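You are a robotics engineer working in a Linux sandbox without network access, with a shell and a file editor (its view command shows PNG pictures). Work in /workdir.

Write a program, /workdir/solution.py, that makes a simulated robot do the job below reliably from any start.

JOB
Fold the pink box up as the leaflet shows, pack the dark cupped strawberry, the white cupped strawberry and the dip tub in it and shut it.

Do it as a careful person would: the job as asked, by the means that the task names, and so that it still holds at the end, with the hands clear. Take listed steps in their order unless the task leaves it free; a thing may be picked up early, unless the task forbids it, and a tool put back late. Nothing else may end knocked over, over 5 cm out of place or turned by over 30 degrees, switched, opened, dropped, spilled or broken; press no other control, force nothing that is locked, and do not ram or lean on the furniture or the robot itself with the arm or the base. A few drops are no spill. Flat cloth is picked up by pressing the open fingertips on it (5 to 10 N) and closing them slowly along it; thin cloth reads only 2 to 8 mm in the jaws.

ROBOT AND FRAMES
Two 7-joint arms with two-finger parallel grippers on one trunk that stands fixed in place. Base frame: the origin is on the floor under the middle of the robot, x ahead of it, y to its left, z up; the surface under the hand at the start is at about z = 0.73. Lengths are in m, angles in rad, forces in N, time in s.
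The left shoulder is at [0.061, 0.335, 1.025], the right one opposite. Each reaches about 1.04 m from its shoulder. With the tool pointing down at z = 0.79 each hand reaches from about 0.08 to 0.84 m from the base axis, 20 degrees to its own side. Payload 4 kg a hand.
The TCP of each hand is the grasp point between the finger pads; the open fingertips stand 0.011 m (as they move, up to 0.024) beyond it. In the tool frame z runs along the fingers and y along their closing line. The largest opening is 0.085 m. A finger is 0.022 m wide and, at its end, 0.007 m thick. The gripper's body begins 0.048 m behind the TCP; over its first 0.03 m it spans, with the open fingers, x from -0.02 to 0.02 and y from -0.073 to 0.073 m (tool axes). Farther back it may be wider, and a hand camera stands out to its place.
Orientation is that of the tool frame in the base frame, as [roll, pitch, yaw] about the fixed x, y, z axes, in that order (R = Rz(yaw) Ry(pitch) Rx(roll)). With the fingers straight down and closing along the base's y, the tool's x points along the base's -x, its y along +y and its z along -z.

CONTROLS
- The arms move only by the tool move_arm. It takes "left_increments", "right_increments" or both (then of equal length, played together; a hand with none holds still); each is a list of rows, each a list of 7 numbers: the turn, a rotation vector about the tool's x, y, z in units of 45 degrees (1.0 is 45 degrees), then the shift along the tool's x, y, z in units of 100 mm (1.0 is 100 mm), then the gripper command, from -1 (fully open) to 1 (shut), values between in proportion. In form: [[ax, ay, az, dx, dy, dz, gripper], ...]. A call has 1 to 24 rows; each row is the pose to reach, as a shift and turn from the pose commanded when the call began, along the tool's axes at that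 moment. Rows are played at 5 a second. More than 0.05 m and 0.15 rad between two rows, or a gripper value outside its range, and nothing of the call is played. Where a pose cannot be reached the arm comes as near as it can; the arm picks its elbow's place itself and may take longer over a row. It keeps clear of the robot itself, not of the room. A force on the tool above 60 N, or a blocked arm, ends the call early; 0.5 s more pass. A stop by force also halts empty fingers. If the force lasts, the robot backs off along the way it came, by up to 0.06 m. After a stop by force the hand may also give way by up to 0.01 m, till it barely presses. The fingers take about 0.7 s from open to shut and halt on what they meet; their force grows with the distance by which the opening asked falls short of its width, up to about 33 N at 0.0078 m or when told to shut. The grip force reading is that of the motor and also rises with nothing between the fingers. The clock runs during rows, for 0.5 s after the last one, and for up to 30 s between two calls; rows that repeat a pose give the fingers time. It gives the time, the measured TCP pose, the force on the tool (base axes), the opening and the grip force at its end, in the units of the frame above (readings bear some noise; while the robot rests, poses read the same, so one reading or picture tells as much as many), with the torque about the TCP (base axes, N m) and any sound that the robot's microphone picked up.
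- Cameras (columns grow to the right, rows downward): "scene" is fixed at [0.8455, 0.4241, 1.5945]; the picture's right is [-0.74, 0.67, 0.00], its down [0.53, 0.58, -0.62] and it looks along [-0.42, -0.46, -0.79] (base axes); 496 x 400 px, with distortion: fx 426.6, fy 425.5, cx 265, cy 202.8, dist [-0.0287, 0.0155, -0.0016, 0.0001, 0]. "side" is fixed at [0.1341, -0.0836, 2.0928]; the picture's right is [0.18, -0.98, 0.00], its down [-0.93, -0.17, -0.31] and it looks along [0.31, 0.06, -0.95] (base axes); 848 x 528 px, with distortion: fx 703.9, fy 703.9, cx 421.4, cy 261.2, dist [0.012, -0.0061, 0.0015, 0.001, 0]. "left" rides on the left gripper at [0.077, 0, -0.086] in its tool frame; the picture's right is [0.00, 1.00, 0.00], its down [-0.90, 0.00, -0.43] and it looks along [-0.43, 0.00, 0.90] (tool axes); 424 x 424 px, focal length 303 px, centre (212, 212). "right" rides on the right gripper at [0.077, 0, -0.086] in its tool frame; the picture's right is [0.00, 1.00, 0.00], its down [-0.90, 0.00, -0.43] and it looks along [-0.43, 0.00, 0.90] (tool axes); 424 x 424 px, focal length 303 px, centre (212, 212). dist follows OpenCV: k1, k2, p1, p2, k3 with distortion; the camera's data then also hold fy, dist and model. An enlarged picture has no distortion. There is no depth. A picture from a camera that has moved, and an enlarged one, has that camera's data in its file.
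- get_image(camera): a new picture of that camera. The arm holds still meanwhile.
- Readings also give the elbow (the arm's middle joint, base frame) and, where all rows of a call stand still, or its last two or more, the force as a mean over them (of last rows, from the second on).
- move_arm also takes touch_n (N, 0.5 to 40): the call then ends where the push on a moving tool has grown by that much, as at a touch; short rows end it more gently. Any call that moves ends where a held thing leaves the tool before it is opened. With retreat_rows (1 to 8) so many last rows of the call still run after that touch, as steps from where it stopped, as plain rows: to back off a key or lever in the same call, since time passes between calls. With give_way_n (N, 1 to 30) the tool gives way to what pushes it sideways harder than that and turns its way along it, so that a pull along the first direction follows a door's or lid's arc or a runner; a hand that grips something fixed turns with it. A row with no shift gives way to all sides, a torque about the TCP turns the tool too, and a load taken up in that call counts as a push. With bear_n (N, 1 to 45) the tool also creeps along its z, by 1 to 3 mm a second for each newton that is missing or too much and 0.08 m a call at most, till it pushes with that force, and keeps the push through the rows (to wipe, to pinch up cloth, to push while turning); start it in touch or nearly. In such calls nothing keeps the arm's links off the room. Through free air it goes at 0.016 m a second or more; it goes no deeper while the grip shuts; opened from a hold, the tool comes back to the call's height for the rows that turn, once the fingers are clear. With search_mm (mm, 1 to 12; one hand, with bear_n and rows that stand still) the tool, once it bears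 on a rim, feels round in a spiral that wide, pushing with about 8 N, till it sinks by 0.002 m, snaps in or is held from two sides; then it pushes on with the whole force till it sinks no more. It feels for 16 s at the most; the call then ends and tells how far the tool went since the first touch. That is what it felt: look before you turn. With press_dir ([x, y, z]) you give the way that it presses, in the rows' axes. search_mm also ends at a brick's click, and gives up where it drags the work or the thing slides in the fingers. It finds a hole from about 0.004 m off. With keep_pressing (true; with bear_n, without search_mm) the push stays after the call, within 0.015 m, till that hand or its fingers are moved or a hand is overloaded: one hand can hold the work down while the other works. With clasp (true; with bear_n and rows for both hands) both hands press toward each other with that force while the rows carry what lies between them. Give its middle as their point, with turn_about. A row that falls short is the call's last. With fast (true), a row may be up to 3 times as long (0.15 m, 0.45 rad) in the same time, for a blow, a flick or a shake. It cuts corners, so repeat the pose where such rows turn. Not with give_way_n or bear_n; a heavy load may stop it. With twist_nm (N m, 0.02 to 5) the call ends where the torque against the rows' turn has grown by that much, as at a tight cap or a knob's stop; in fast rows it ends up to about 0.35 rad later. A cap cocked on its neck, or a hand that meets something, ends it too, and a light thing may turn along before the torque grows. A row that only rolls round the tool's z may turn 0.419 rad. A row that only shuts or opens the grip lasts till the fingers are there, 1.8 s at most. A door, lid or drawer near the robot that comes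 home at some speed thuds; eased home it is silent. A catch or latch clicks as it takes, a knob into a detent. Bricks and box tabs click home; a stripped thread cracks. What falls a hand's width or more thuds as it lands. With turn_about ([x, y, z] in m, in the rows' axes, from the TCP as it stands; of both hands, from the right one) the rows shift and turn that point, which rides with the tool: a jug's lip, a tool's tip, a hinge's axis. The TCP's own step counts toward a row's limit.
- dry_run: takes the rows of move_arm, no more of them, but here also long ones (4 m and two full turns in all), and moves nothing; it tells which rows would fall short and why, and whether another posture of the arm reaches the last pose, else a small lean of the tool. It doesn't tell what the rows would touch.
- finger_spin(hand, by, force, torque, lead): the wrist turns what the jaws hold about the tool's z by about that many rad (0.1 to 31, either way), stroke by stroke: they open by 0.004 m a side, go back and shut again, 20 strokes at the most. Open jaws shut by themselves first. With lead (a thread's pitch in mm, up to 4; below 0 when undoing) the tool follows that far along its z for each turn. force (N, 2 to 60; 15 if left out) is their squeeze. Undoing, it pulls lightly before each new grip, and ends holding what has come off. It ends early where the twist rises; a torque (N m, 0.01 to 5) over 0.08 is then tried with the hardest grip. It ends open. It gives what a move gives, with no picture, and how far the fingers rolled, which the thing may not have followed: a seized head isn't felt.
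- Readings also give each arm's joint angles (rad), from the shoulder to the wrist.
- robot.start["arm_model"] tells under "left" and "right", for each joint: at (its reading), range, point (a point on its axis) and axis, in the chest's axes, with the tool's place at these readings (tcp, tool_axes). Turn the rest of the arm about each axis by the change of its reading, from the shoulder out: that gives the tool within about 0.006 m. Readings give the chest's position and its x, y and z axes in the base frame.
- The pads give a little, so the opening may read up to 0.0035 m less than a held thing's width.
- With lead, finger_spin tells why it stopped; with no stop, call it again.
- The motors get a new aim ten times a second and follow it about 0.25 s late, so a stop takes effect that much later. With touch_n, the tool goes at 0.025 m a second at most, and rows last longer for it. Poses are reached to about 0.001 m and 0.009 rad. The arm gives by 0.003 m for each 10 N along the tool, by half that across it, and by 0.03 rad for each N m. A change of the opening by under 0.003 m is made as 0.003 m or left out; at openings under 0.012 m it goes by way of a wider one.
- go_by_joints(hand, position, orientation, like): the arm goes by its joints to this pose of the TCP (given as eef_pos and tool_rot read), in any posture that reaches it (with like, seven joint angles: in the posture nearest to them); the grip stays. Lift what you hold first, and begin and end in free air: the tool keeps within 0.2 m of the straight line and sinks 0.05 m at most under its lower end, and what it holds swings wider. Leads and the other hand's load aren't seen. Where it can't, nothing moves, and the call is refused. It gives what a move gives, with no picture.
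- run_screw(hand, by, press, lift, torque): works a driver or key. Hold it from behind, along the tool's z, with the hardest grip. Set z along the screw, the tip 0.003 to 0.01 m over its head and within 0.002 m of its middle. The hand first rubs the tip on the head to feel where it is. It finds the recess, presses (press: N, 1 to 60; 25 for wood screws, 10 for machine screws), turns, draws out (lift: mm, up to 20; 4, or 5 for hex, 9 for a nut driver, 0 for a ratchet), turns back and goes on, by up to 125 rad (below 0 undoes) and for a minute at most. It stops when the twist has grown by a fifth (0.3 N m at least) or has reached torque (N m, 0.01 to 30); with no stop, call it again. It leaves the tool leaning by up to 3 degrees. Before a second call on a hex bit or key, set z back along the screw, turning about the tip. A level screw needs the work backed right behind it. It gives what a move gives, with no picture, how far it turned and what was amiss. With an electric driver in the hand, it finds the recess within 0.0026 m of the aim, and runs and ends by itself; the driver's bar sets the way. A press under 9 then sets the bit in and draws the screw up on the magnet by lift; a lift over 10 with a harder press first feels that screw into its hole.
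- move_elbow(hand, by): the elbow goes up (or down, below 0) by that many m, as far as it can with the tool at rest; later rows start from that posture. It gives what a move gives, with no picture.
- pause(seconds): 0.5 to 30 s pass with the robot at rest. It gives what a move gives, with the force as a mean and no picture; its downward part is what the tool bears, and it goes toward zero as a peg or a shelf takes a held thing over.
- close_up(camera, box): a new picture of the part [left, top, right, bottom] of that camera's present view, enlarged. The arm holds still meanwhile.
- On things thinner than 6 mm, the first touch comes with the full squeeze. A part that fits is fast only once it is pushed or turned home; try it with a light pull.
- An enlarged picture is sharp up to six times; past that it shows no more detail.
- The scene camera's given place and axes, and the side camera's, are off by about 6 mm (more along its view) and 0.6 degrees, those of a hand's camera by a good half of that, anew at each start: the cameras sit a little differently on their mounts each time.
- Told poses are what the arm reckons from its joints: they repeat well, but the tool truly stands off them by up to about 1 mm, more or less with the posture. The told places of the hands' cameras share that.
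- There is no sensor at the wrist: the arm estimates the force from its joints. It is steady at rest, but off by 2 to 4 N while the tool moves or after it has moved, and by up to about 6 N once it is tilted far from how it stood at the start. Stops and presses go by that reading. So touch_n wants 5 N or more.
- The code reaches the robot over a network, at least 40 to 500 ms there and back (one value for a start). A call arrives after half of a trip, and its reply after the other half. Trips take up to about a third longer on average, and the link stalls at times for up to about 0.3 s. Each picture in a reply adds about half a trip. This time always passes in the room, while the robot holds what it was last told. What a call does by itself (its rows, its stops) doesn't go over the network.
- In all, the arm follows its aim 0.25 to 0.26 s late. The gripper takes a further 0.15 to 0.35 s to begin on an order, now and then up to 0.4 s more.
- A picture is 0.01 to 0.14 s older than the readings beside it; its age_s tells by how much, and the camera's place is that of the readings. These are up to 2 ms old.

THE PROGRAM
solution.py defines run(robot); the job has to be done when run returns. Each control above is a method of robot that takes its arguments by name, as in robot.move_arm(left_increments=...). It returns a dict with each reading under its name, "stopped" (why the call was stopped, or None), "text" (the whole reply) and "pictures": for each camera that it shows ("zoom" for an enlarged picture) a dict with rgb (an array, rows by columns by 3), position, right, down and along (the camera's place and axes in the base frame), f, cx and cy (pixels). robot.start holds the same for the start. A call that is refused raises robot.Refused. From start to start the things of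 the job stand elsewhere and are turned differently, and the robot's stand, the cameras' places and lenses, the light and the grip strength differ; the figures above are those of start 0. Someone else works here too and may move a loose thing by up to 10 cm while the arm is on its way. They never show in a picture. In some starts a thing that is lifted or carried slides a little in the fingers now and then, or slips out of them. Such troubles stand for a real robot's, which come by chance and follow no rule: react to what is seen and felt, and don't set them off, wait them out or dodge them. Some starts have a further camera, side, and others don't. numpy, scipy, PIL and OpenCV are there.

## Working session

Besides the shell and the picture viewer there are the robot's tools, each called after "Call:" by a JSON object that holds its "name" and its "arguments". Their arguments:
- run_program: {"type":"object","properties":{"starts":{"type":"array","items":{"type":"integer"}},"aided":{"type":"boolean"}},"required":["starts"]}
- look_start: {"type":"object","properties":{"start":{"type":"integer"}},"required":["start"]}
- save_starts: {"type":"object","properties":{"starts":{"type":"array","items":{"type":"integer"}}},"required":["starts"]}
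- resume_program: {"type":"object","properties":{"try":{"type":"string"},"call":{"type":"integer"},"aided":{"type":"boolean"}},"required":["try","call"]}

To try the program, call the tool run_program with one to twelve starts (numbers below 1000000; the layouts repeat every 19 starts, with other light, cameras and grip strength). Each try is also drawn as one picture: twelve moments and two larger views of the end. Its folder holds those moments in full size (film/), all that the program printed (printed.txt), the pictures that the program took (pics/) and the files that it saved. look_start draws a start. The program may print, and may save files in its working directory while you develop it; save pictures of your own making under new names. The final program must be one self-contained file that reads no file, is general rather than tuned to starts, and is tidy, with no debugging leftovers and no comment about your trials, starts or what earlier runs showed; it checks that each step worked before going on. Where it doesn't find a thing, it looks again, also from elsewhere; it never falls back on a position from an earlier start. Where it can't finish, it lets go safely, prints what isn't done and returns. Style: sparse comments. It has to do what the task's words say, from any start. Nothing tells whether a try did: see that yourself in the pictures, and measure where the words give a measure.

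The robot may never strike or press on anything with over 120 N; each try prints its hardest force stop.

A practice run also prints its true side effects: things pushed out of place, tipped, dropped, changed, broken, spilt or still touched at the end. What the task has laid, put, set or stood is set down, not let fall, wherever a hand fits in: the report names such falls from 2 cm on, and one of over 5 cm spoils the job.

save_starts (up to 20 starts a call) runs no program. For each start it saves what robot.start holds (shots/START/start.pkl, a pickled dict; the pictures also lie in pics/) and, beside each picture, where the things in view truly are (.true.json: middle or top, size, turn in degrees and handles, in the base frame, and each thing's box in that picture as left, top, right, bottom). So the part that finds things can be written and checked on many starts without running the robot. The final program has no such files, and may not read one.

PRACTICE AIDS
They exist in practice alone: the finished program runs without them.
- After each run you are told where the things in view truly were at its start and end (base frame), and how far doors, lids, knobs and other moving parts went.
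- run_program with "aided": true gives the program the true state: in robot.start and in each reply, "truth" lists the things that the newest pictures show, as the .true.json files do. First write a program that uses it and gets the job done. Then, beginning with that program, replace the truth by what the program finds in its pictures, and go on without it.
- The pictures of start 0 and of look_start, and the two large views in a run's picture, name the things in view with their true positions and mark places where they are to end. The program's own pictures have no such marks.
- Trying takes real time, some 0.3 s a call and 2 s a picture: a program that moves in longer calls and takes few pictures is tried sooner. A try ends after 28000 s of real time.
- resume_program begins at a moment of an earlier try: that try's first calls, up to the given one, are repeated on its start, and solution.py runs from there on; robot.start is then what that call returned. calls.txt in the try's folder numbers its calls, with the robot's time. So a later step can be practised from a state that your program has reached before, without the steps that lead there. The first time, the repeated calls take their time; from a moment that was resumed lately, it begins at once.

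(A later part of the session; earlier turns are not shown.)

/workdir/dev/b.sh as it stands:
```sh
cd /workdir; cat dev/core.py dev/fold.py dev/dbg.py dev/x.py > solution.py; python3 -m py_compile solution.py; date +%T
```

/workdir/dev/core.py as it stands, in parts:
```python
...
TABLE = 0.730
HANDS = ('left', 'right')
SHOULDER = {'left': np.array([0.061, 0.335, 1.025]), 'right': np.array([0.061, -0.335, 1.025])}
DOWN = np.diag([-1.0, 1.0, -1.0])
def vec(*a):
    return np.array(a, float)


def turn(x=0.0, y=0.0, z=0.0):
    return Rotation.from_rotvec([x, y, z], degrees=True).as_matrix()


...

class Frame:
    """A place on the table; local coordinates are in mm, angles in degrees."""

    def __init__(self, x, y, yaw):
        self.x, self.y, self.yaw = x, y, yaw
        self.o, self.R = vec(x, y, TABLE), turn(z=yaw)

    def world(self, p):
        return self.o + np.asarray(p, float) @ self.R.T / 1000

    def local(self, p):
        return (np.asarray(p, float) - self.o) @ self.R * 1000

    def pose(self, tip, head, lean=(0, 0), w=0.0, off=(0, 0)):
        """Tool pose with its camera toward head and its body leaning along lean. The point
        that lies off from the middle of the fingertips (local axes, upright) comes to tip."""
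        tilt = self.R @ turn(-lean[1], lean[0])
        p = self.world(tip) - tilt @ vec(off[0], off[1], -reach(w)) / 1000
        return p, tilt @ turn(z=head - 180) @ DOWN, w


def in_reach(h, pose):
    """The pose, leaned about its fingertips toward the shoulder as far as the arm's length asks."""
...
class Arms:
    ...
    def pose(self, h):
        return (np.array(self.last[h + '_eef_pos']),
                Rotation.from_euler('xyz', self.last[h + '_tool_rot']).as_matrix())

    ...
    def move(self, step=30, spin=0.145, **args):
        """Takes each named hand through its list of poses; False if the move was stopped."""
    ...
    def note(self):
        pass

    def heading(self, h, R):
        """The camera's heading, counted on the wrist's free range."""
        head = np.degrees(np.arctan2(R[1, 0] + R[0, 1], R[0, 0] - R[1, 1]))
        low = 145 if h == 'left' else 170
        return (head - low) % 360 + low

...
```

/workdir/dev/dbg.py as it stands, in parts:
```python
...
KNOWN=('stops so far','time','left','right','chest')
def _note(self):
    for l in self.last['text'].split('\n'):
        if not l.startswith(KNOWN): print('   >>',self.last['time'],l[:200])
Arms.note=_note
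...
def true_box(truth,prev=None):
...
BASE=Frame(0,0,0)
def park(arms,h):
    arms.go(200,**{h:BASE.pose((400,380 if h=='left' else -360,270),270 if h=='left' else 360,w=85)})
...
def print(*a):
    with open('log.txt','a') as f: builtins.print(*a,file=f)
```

View /workdir/view/m.png

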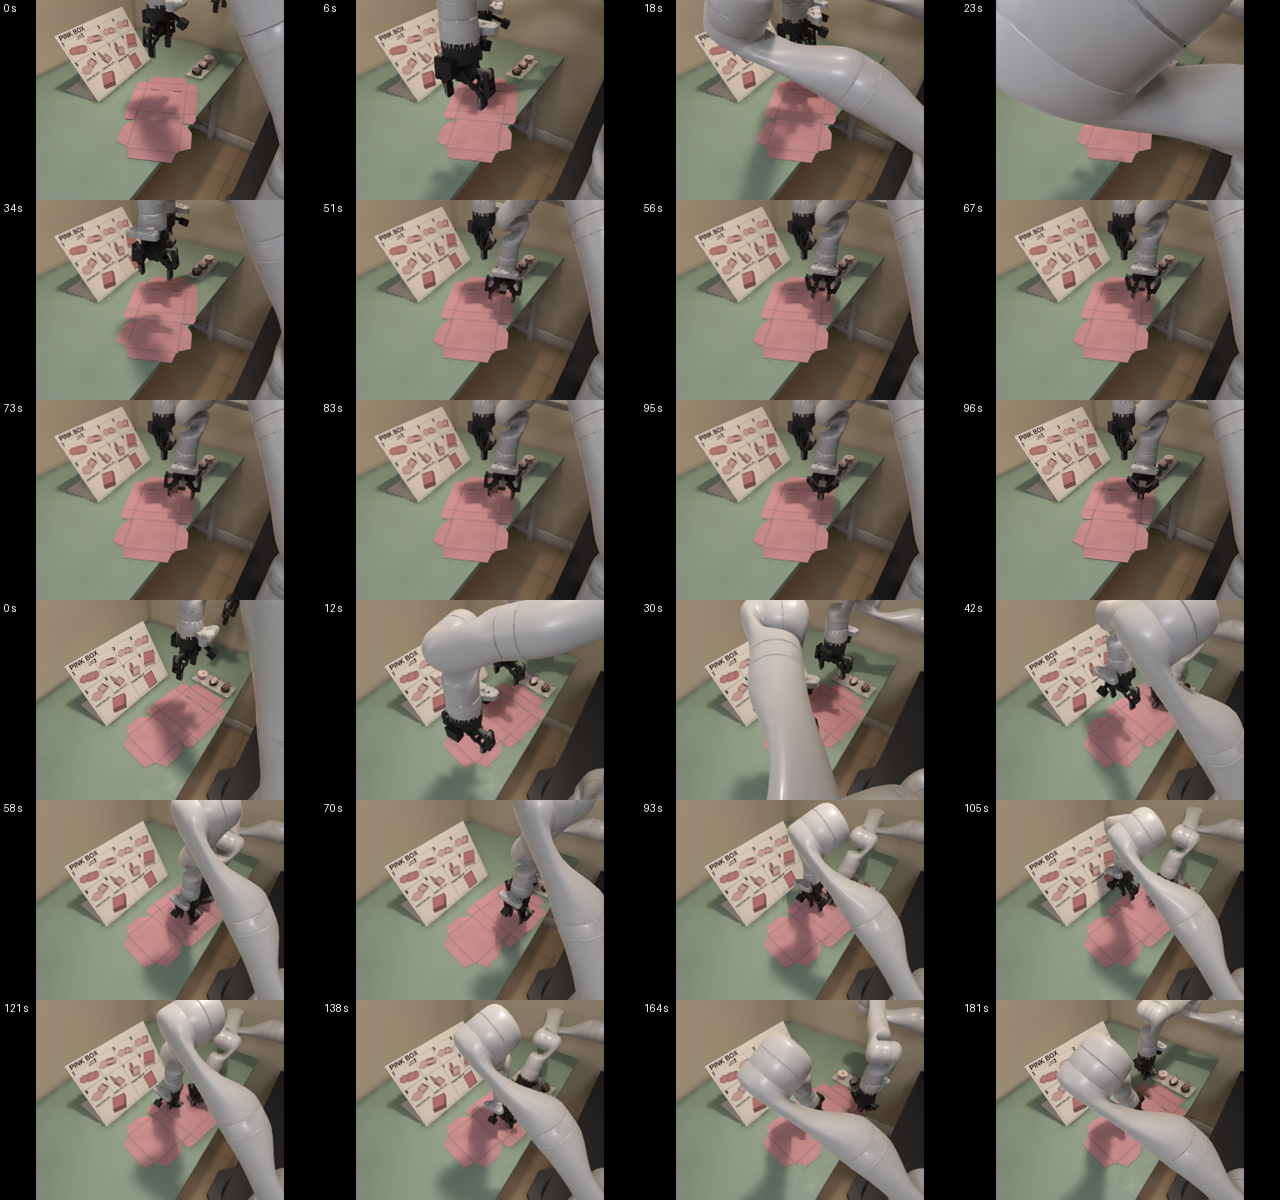

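```bash
cd /workdir && cp dev/x.py dev/x_full_aided.py
python3 - <<'EOF'
s=open('dev/core.py').read()
i=s.index('    def heading'); 
s=s[:i]+'''    def wrist(self, pose):
        return pose[0] - pose[1][:, 2] * 0.31

    def swivel(self, h):
        """How far the elbow has swung from the top of its circle (degrees)."""
        arm = self.wrist(self.pose(h)) - SHOULDER[h]
        side = np.cross((0, 0, 1), arm)
        up = np.cross(arm, side)
        elbow = np.array(self.last[h + '_elbow']) - SHOULDER[h]
        return np.degrees(np.arctan2(elbow @ side / np.linalg.norm(side), elbow @ up / np.linalg.norm(up)))

    def route(self, h, goal, height):
        """Poses that lead up to a height, across (turning the way the wrist allows) and down to goal."""
        p0, R0, w0 = self.aim[h]
        p1, R1, w1 = goal
        roll = np.degrees(self.last[h + '_joint angles'][6]) * (1 if h == 'right' else -1)
        h0 = heading(R0, bearing(self.wrist(self.aim[h]) - self.last[h + '_elbow']) + roll)
        h1 = heading(R1, bearing(self.wrist(goal) - SHOULDER[h]))
        tilt0, tilt1 = (Rotation.from_matrix(R @ DOWN.T @ turn(z=180 - a)).as_rotvec() for R, a in ((R0, h0), (R1, h1)))
        a, b = (vec(p[0], p[1], max(p[2], TABLE + height / 1000)) for p in (p0, p1))
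        n = int(max(abs(h1 - h0) / 8, np.linalg.norm(b - a) / 0.045, np.linalg.norm(tilt1 - tilt0) / 0.1)) + 1
        way = [(a, R0, w0)] if a[2] > p0[2] + 0.002 else []
        for t in np.arange(1, n + 1) / n:
            R = Rotation.from_rotvec(tilt0 + (tilt1 - tilt0) * t).as_matrix() @ turn(z=h0 + (h1 - h0) * t - 180) @ DOWN
            way.append((a + (b - a) * t, R, w1))
        return [in_reach(h, pose) for pose in way + [goal, goal]]

    def go(self, height=110, **goals):
        done = self.move(step=48, **{h: self.route(h, g, height) for h, g in goals.items()})
        for h in goals:
            if np.linalg.norm(self.pose(h)[0] - self.aim[h][0]) > 0.0018:
                print('trim', h, (self.pose(h)[0] - self.aim[h][0]) * 1000)
        return done
'''
s=s.replace('''class Frame:''','''def bearing(d):
    return np.degrees(np.arctan2(d[1], d[0]))


def heading(R, near):
    """Where the hand's camera stands about the upright, as the angle that lies nearest to near."""
    return (bearing((R[0, 0] - R[1, 1], R[1, 0] + R[0, 1])) - near + 180) % 360 - 180 + near


class Frame:''')
open('dev/core.py','w').write(s)
s=open('dev/dbg.py').read()
s=s.replace("        if not l.startswith(KNOWN): print","        if (not l.startswith(KNOWN) or 'hand' in l[:12]) and 'hardest press' not in l: print")
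open('dev/dbg.py','w').write(s)
EOF
cat > dev/x.py <<'EOF'
def run(robot):
    arms=Arms(robot); box=true_box(robot.start['truth'])
    def st(n,h): print(n,h,arms.last['time'],'sw',round(arms.swivel(h)),np.degrees(arms.last[h+'_joint angles']).round(),arms.last[h+'_elbow'])
    def lk(h,u,v,head,z=210): arms.go(150,**{h:box.pose((u,v,z),head,w=85)}); st(f'{u} {v} {head}',h)
    def up(h):
        arms.last=robot.move_elbow(hand=h,by=0.3); arms.note(); st('up',h); print((arms.pose(h)[0]-arms.aim[h][0])*1000)
    for h in HANDS: st('start',h)
    park(arms,'left'); st('park','left'); up('left')
    arms.go(150,right=BASE.pose((430,-250,270),0,w=85)); st('p','right'); up('right')
    for head in (450,360,270): lk('right',0,-40,head)
    arms.go(right=box.pose((0,-40,30),270,(0,-25))); st('hold','right')
    lk('left',0,130,450)
    for u in (-130,130,0): arms.go(left=box.pose((u,35,30),450,w=75)); st('side','left')
    lk('right',0,-110,270)
    arms.go(left=box.pose((0,32,30),450,(0,25))); st('hold','left')
    for u in (-143,143,-50): arms.go(right=box.pose((u,-83,60),270)); st('ear','right')
    arms.go(right=box.pose((0,-140,60),360)); st('front','right')
    lk('left',0,290,450)
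    arms.go(right=box.pose((0,170,30),270,(0,-22))); st('hold','right')
    up('right'); up('left')
EOF
sh dev/b.sh
```

```text
02:31:22
```

Call:
{"name": "run_program", "arguments": {"starts": [5,3], "aided": true}}

```text
start 5: the program ran to its end; ended at 59 s after 23 calls; force stops 0; side effects: none; picture: runs/053_start5/film.png
truly, at the start (base frame, m): pink box middle [0.458, 0.055, 0.731], turned -12.0 degrees; dark cupped strawberry middle [0.362, -0.172, 0.752], turned 173.0 degrees; pink box inside top [0.458, 0.056, 0.733], turned -12.0 degrees; white cupped strawberry middle [0.431, -0.181, 0.752], turned 173.0 degrees; dip tub middle [0.501, -0.189, 0.749], turned 83.0 degrees; pink box back wall middle [0.48, 0.154, 0.731], turned to -0.0 degrees (shut 90.0, open 0.0); order tray middle [0.431, -0.18, 0.735], turned 83.0 degrees; pink box left side middle [0.344, 0.08, 0.731], turned to 0.0 degrees (shut 90.0, open 0.0); pink box left back ear middle [0.366, 0.178, 0.731], turned to 0.0 degrees (shut 90.0, open 0.0); pink box right side middle [0.572, 0.03, 0.731], turned to 0.0 degrees (shut 90.0, open 0.0); pink box right back ear middle [0.593, 0.128, 0.731], turned to 0.0 degrees (shut 90.0, open 0.0); pink box front wall middle [0.436, -0.044, 0.731], turned to -0.0 degrees (shut 90.0, open 0.0); pink box lid middle [0.5, 0.248, 0.731], turned to 0.0 degrees (shut 90.0, open 0.0); pink box wall top middle [0.43, -0.071, 0.731], turned to -0.0 degrees (shut 90.0, open 0.0); pink box left front ear middle [0.323, -0.021, 0.731], turned to -0.0 degrees (shut 90.0, open 0.0); pink box left lid wing middle [0.397, 0.273, 0.731], turned to 0.0 degrees (shut 90.0, open 0.0)
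truly, at the end (base frame, m): pink box middle [0.458, 0.055, 0.731], turned -12.0 degrees; dark cupped strawberry middle [0.362, -0.172, 0.752], turned 173.0 degrees; pink box inside top [0.458, 0.056, 0.733], turned -12.0 degrees; white cupped strawberry middle [0.431, -0.181, 0.752], turned 173.0 degrees; dip tub middle [0.501, -0.189, 0.749], turned 83.0 degrees; pink box lid middle [0.5, 0.248, 0.731], turned to 0.0 degrees (shut 90.0, open 0.0); pink box back wall middle [0.48, 0.154, 0.731], turned to -0.0 degrees (shut 90.0, open 0.0); pink box left lid wing middle [0.397, 0.273, 0.731], turned to 0.0 degrees (shut 90.0, open 0.0); pink box right lid wing middle [0.604, 0.228, 0.731], turned to 0.0 degrees (shut 90.0, open 0.0); pink box lid flap middle [0.519, 0.337, 0.731], turned to 0.0 degrees (shut 90.0, open 0.0); pink box left back ear middle [0.366, 0.178, 0.731], turned to 0.0 degrees (shut 90.0, open 0.0); pink box right back ear middle [0.593, 0.128, 0.731], turned to 0.0 degrees (shut 90.0, open 0.0); pink box left side middle [0.344, 0.08, 0.731], turned to 0.0 degrees (shut 90.0, open 0.0); pink box right side middle [0.572, 0.03, 0.731], turned to 0.0 degrees (shut 90.0, open 0.0); pink box front wall middle [0.436, -0.044, 0.731], turned to -0.0 degrees (shut 90.0, open 0.0); pink box left front ear middle [0.323, -0.021, 0.731], turned to -0.0 degrees (shut 90.0, open 0.0)
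truly, parts that move: pink box back wall turns from 90 (shut) to 0 (open) degrees: -0 at the start, -0 to -0 on the way, -0 at the end; pink box left side turns from 90 (shut) to 0 (open) degrees: 0 at the start, 0 to 0 on the way, 0 at the end; pink box left back ear turns from 90 (shut) to 0 (open) degrees: 0 at the start, 0 to 0 on the way, 0 at the end; pink box right side turns from 90 (shut) to 0 (open) degrees: 0 at the start, 0 to 0 on the way, 0 at the end; pink box right back ear turns from 90 (shut) to 0 (open) degrees: 0 at the start, 0 to 0 on the way, 0 at the end; pink box front wall turns from 90 (shut) to 0 (open) degrees: -0 at the start, -0 to -0 on the way, -0 at the end; pink box lid turns from 90 (shut) to 0 (open) degrees: 0 at the start, 0 to 0 on the way, 0 at the end; pink box wall top turns from 90 (shut) to 0 (open) degrees: -0 at the start, -0 to -0 on the way, -0 at the end

start 3: the program ran to its end; ended at 63 s after 24 calls; force stops 0; side effects: none; picture: runs/053_start3/film.png
truly, at the start (base frame, m): pink box middle [0.559, 0.074, 0.731], turned 25.0 degrees; dark cupped strawberry middle [0.537, -0.188, 0.752], turned 90.0 degrees; pink box inside top [0.558, 0.076, 0.733], turned 25.0 degrees; white cupped strawberry middle [0.537, -0.258, 0.752], turned 90.0 degrees; dip tub middle [0.538, -0.328, 0.749], turned 0.0 degrees; pink box back wall middle [0.516, 0.166, 0.731], turned to -0.0 degrees (shut 90.0, open 0.0); pink box left back ear middle [0.411, 0.116, 0.731], turned to 0.0 degrees (shut 90.0, open 0.0); pink box right back ear middle [0.621, 0.215, 0.731], turned to 0.0 degrees (shut 90.0, open 0.0); pink box left side middle [0.454, 0.025, 0.731], turned to 0.0 degrees (shut 90.0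, open 0.0); pink box lid middle [0.475, 0.253, 0.731], turned to -0.0 degrees (shut 90.0, open 0.0); pink box right side middle [0.664, 0.124, 0.731], turned to 0.0 degrees (shut 90.0, open 0.0); pink box front wall middle [0.602, -0.017, 0.731], turned to -0.0 degrees (shut 90.0, open 0.0); pink box left lid wing middle [0.378, 0.211, 0.731], turned to 0.0 degrees (shut 90.0, open 0.0); order tray middle [0.538, -0.258, 0.735], turned 0.0 degrees; pink box right lid wing middle [0.569, 0.301, 0.731], turned to 0.0 degrees (shut 90.0, open 0.0); pink box wall top middle [0.614, -0.043, 0.731], turned to -0.0 degrees (shut 90.0, open 0.0)
truly, at the end (base frame, m): pink box middle [0.559, 0.074, 0.731], turned 25.0 degrees; dark cupped strawberry middle [0.537, -0.188, 0.752], turned 90.0 degrees; pink box inside top [0.558, 0.076, 0.733], turned 25.0 degrees; white cupped strawberry middle [0.537, -0.258, 0.752], turned 90.0 degrees; dip tub middle [0.538, -0.328, 0.749], turned 0.0 degrees; pink box lid middle [0.475, 0.253, 0.731], turned to -0.0 degrees (shut 90.0, open 0.0); pink box back wall middle [0.516, 0.166, 0.731], turned to -0.0 degrees (shut 90.0, open 0.0); pink box right lid wing middle [0.569, 0.301, 0.731], turned to 0.0 degrees (shut 90.0, open 0.0); pink box left lid wing middle [0.378, 0.211, 0.731], turned to 0.0 degrees (shut 90.0, open 0.0); pink box lid flap middle [0.436, 0.336, 0.731], turned to 0.0 degrees (shut 90.0, open 0.0); pink box right back ear middle [0.621, 0.215, 0.731], turned to 0.0 degrees (shut 90.0, open 0.0); pink box left back ear middle [0.411, 0.116, 0.731], turned to 0.0 degrees (shut 90.0, open 0.0); pink box right side middle [0.664, 0.124, 0.731], turned to 0.0 degrees (shut 90.0, open 0.0); pink box left side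 middle [0.454, 0.025, 0.731], turned to 0.0 degrees (shut 90.0, open 0.0); pink box front wall middle [0.602, -0.017, 0.731], turned to -0.0 degrees (shut 90.0, open 0.0); pink box right front ear middle [0.707, 0.031, 0.731], turned to -0.0 degrees (shut 90.0, open 0.0)
truly, parts that move: pink box back wall turns from 90 (shut) to 0 (open) degrees: -0 at the start, -0 to -0 on the way, -0 at the end; pink box left back ear turns from 90 (shut) to 0 (open) degrees: 0 at the start, 0 to 0 on the way, 0 at the end; pink box right back ear turns from 90 (shut) to 0 (open) degrees: 0 at the start, 0 to 0 on the way, 0 at the end; pink box left side turns from 90 (shut) to 0 (open) degrees: 0 at the start, 0 to 0 on the way, 0 at the end; pink box lid turns from 90 (shut) to 0 (open) degrees: -0 at the start, -0 to -0 on the way, -0 at the end; pink box right side turns from 90 (shut) to 0 (open) degrees: 0 at the start, 0 to 0 on the way, 0 at the end; pink box front wall turns from 90 (shut) to 0 (open) degrees: -0 at the start, -0 to -0 on the way, -0 at the end; pink box left lid wing turns from 90 (shut) to 0 (open) degrees: 0 at the start, 0 to 0 on the way, 0 at the end
```

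```bash
cd /workdir && for s in 5 3; do cat runs/053_start$s/log.txt | cut -c1-150; done
```

```text
start left 0.0 sw 14 [ 11.  23. -29.  83.  11.  77. 140.] [0.22, 0.306, 1.413]
start right 0.0 sw -25 [-36.  23. -58.  92.  20.  76. 154.] [0.1851, -0.4301, 1.414]
park left 3.4 sw 1 [-14.   8.  -6. 105.   1.  67.  98.] [0.1118, 0.3478, 1.4418]
   >> 4.3 left hand out of reach, approached as far as the arm can: row 1
up left 4.3 sw 1 [-14.   8.  -6. 105.   1.  67.  98.] [0.1118, 0.3478, 1.4418]
[ 0.5  0.  -0.3]
p right 10.4 sw -6 [ -5.  13. -21.  99.   5.  68. -17.] [0.153, -0.344, 1.4351]
   >> 11.3 right hand out of reach, approached as far as the arm can: row 1
up right 11.3 sw -6 [ -5.  13. -21.  99.   5.  68. -17.] [0.153, -0.344, 1.4351]
[ 0.1 -0.2 -0.3]
0 -40 450 right 14.2 sw -26 [ 21.  39. -38.  78.  24.  72.  18.] [0.3049, -0.2452, 1.3558]
0 -40 360 right 17.6 sw -11 [ 32.  34. -16.  79.  10.  69. -61.] [0.2622, -0.211, 1.3739]
0 -40 270 right 21.0 sw 3 [  45.   33.    7.   79.   -4.   68. -140.] [0.224, -0.1709, 1.3782]
hold right 23.2 sw -14 [  16.   43.  -20.  112.  -28.   11. -105.] [0.336, -0.256, 1.3339]
0 130 450 left 28.3 sw -6 [ 28.  25.  14.  94.  -6.  63. -90.] [0.218, 0.2507, 1.4069]
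side left 30.5 sw -3 [  43.   34.    8.  124.  -11.   23. -104.] [0.2349, 0.175, 1.375]
side left 33.3 sw -8 [ 32.  55.  12.  72. -12.  55. -96.] [0.354, 0.1501, 1.2669]
side left 35.5 sw -6 [ 37.  43.  10. 101. -11.  38. -98.] [0.291, 0.1632, 1.334]
0 -110 270 right 38.0 sw 1 [  39.   26.    4.   91.   -2.   63. -136.] [0.208, -0.2181, 1.4021]
hold left 40.6 sw 8 [  7.  44. -10. 106. -33.  34. -64.] [0.3491, 0.302, 1.33]
ear right 42.6 sw 1 [  56.   33.    3.  112.   -2.   35. -154.] [0.1909, -0.145, 1.3789]
ear right 45.2 sw 0 [  29.   50.    2.   73.   -2.   57. -129.] [0.3471, -0.1801, 1.294]
ear right 47.3 sw 0 [  45.   37.    2.  103.   -2.   41. -144.] [0.2432, -0.1571, 1.3621]
front right 50.9 sw -14 [ 20.  38. -21. 105.  19.  41. -64.] [0.3031, -0.2501, 1.359]
0 290 450 left 53.7 sw -4 [  5.  26.   9.  92.  -5.  63. -72.] [0.242, 0.319, 1.4039]
hold right 57.5 sw -6 [  44.   55.   -5.   73.  -13.   33. -138.] [0.314, -0.0949, 1.2639]
   >> 58.3 right hand out of reach, approached as far as the arm can: row 1
up right 58.3 sw -5 [  44.   55.   -5.   73.  -13.   33. -138.] [0.314, -0.0949, 1.2639]
[-0.4  0.3  0.6]
   >> 59.2 left hand out of reach, approached as far as the arm can: row 1
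up left 59.2 sw -4 [  5.  26.   9.  92.  -5.  63. -72.] [0.242, 0.319, 1.4039]
[ 0.1 -0.2 -0.5]
start left 0.0 sw 22 [  3.  34. -36.  75.  20.  77. 142.] [0.291, 0.326, 1.377]
start right 0.0 sw -27 [-25.  26. -55.  85.  22.  81. 149.] [0.2212, -0.414, 1.405]
park left 3.4 sw 3 [-22.   8. -15. 105.   2.  67.  96.] [0.11, 0.3569, 1.442]
   >> 4.3 left hand out of reach, approached as far as the arm can: row 1
up left 4.3 sw 3 [-22.   8. -15. 105.   2.  67.  96.] [0.11, 0.3569, 1.442]
[-0.5 -0.4  0. ]
p right 10.6 sw -5 [ -3.  13. -18.  99.   4.  68. -16.] [0.152, -0.34, 1.4349]
   >> 11.5 right hand out of reach, approached as far as the arm can: row 1
up right 11.5 sw -5 [ -3.  13. -18.  99.   4.  68. -16.] [0.152, -0.34, 1.4349]
[ 0.3 -0.2  0.2]
0 -40 450 right 15.5 sw -34 [ 23.  54. -38.  45.  30.  87.  66.] [0.3761, -0.203, 1.2719]
0 -40 360 right 18.9 sw -20 [ 28.  52. -22.  46.  17.  85. -18.] [0.354, -0.182, 1.288]
0 -40 270 right 22.4 sw -5 [  34.   50.   -5.   47.    4.   83. -102.] [0.331, -0.1561, 1.2948]
hold right 24.6 sw -17 [ 15.  61. -18.  64. -11.  57. -83.] [0.4178, -0.2428, 1.2278]
0 130 450 left 31.4 sw -7 [  27.   26.   15.   91.   -7.   63. -126.] [0.2288, 0.2501, 1.402]
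side left 33.7 sw -5 [  43.   41.    9.  103.  -11.   36. -143.] [0.267, 0.142, 1.3389]
side left 36.5 sw -8 [  21.   58.   11.   64.  -11.   59. -124.] [0.3969, 0.2101, 1.2459]
side left 38.7 sw -7 [  31.   48.   10.   88.  -11.   45. -131.] [0.3318, 0.1749, 1.3061]
0 -110 270 right 41.4 sw -6 [ 27.  48.  -5.  50.   4.  82. -96.] [0.342, -0.1919, 1.305]
hold left 44.0 sw 13 [  1.  44. -17. 108. -31.  16. -98.] [0.351, 0.3289, 1.329]
ear right 46.0 sw -5 [  30.   40.   -6.   96.    5.   44. -103.] [0.296, -0.2021, 1.3491]
ear right 48.7 sw -5 [ 29.  67.  -3.  36.   3.  64. -96.] [0.401, -0.144, 1.186]
ear right 51.0 sw -5 [  30.   49.   -5.   75.    4.   56. -100.] [0.3401, -0.1771, 1.2991]
front right 54.6 sw -24 [ 15.  58. -26.  62.  25.  66. -15.] [0.4041, -0.2441, 1.251]
0 290 450 left 57.4 sw -1 [   4.   15.    6.  108.   -2.   57. -112.] [0.1701, 0.3283, 1.4309]
hold right 61.2 sw -17 [  36.   65.  -16.   54.   -8.   56. -104.] [0.3692, -0.1103, 1.2071]
   >> 62.5 right hand out of reach, approached as far as the arm can: row 1
up right 62.5 sw -9 [  39.   64.   -9.   54.  -16.   57. -100.] [0.3551, -0.0951, 1.212]
[0.8 0.2 0.2]
   >> 63.4 left hand out of reach, approached as far as the arm can: row 1
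up left 63.4 sw -1 [   4.   15.    6.  108.   -2.   57. -112.] [0.171, 0.3281, 1.4311]
[-0.2 -0.3 -0.1]
```

```bash
cd /workdir; ls runs/051_start0/*.pkl | sed 's/.*look//' | tr '\n' ' '; python3 - <<'EOF'
import pickle,glob,cv2,numpy as np
from PIL import Image
fs=sorted(glob.glob('/workdir/runs/051_start0/look*.pkl'))
sel=[0,1,2,3,8,10,11,13,15,16,17,18,19,20,21,22]
m=np.zeros((424*4,424*4,3),np.uint8)
for i,k in enumerate(sel):
    d=pickle.load(open(fs[k],'rb')); im=d['pic']['rgb'].copy()
    cv2.putText(im,fs[k].split('look')[-1][:-4],(4,16),0,.55,(255,255,0),2)
    m[424*(i//4):424*(i//4+1),424*(i%4):424*(i%4+1)]=im
Image.fromarray(m).resize((1400,1400)).save('/workdir/view/m.png')
EOF
```

```text
01_cal_right.pkl 02_cal_right.pkl 03_cal_right.pkl 04_cal_right.pkl 05_cal_left.pkl 06_cal_left.pkl 07_cal_left.pkl 08_cal_left.pkl 09_held_left.pkl 10_held_left.pkl 11_sides_left.pkl 12_bears_left.pkl 13_bears_right.pkl 14_swap_right.pkl 15_fears_right.pkl 16_nudged_right.pkl 17_rolled_right.pkl 18_rolled_left.pkl 19_lidheld_left.pkl 20_wings_left.pkl 21_flap_left.pkl 22_open_right.pkl 23_item_right.pkl 24_item_right.pkl 25_open_right.pkl 26_item_right.pkl 27_item_right.pkl 28_open_right.pkl 29_item_right.pkl 30_item_right.pkl 31_packed_right.pkl 32_tucked_right.pkl 33_shut_right.pkl 
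```

View /workdir/view/m.png

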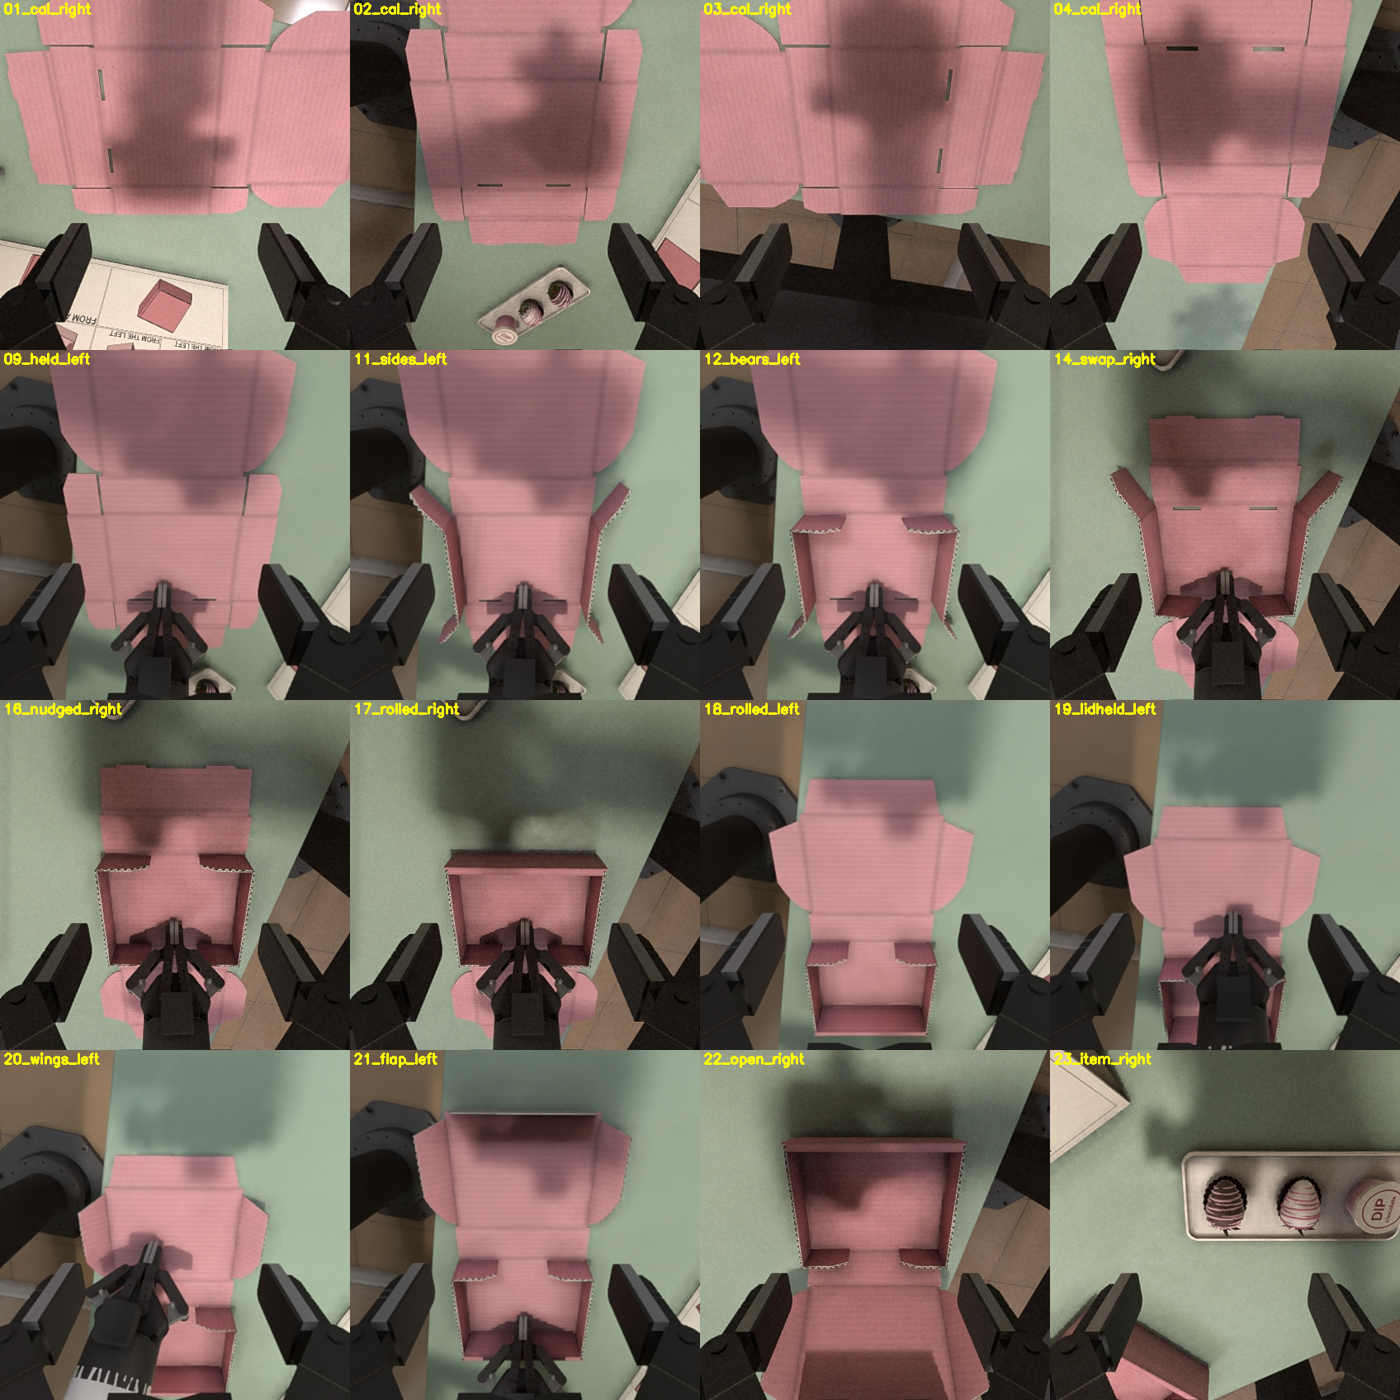

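```bash
cd /workdir && python3 - <<'EOF'
import pickle,glob,cv2,numpy as np
from PIL import Image
fs=sorted(glob.glob('/workdir/runs/051_start0/look*.pkl'))
sel=[22,23,28,29,30,31,32,16]
m=np.zeros((424*3,424*4,3),np.uint8)
for i,k in enumerate(sel):
    d=pickle.load(open(fs[k],'rb')); im=d['pic']['rgb'].copy()
    m[424*(i//4):424*(i//4+1),424*(i%4):424*(i%4+1)]=im
for i,k in enumerate((3,15,21,22)):
    im=pickle.load(open(fs[k],'rb'))['pic']['rgb'].astype(np.float32)+6
    im=cv2.GaussianBlur(im,(0,0),.7)
    r=np.log(im[...,0]/im[...,1]); b=np.log(im[...,2]/im[...,1])
    m[848:,424*i:424*i+424]=np.clip(np.stack([r*250+60,r*0+ (r+b)*200+80,b*400+128],-1),0,255)
Image.fromarray(m).save('/workdir/view/m.png')
def st(k,x,y):
    im=pickle.load(open(fs[k],'rb'))['pic']['rgb'].astype(float)[y-3:y+4,x-3:x+4].mean((0,1)); return im.round(),np.log(im[0]/im[1]).round(2),np.log(im[2]/im[1]).round(2)
for n,a in dict(pink=(3,200,270),pinkshadow=(3,150,130),table=(3,50,200),floor=(3,290,380),tshadow=(16,120,80),inwall=(16,210,195),leaflet=(22,20,60),tray=(22,260,150),lpink=(17,200,200),ltable=(17,380,200),lfloor=(17,30,40),lshadow=(17,200,40)).items(): print(n,*st(*a))
EOF
```

```text
pink [216. 150. 151.] 0.36 0.01
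pinkshadow [106.  70.  69.] 0.42 -0.01
table [163. 173. 151.] -0.06 -0.14
floor [140. 114.  93.] 0.2 -0.2
tshadow [72. 75. 61.] -0.04 -0.2
inwall [74. 47. 42.] 0.44 -0.12
leaflet [217. 200. 179.] 0.08 -0.11
tray [176. 161. 143.] 0.09 -0.12
lpink [204. 146. 147.] 0.33 0.01
ltable [158. 174. 151.] -0.1 -0.14
lfloor [111.  93.  74.] 0.18 -0.23
lshadow [107. 123. 110.] -0.14 -0.12
```

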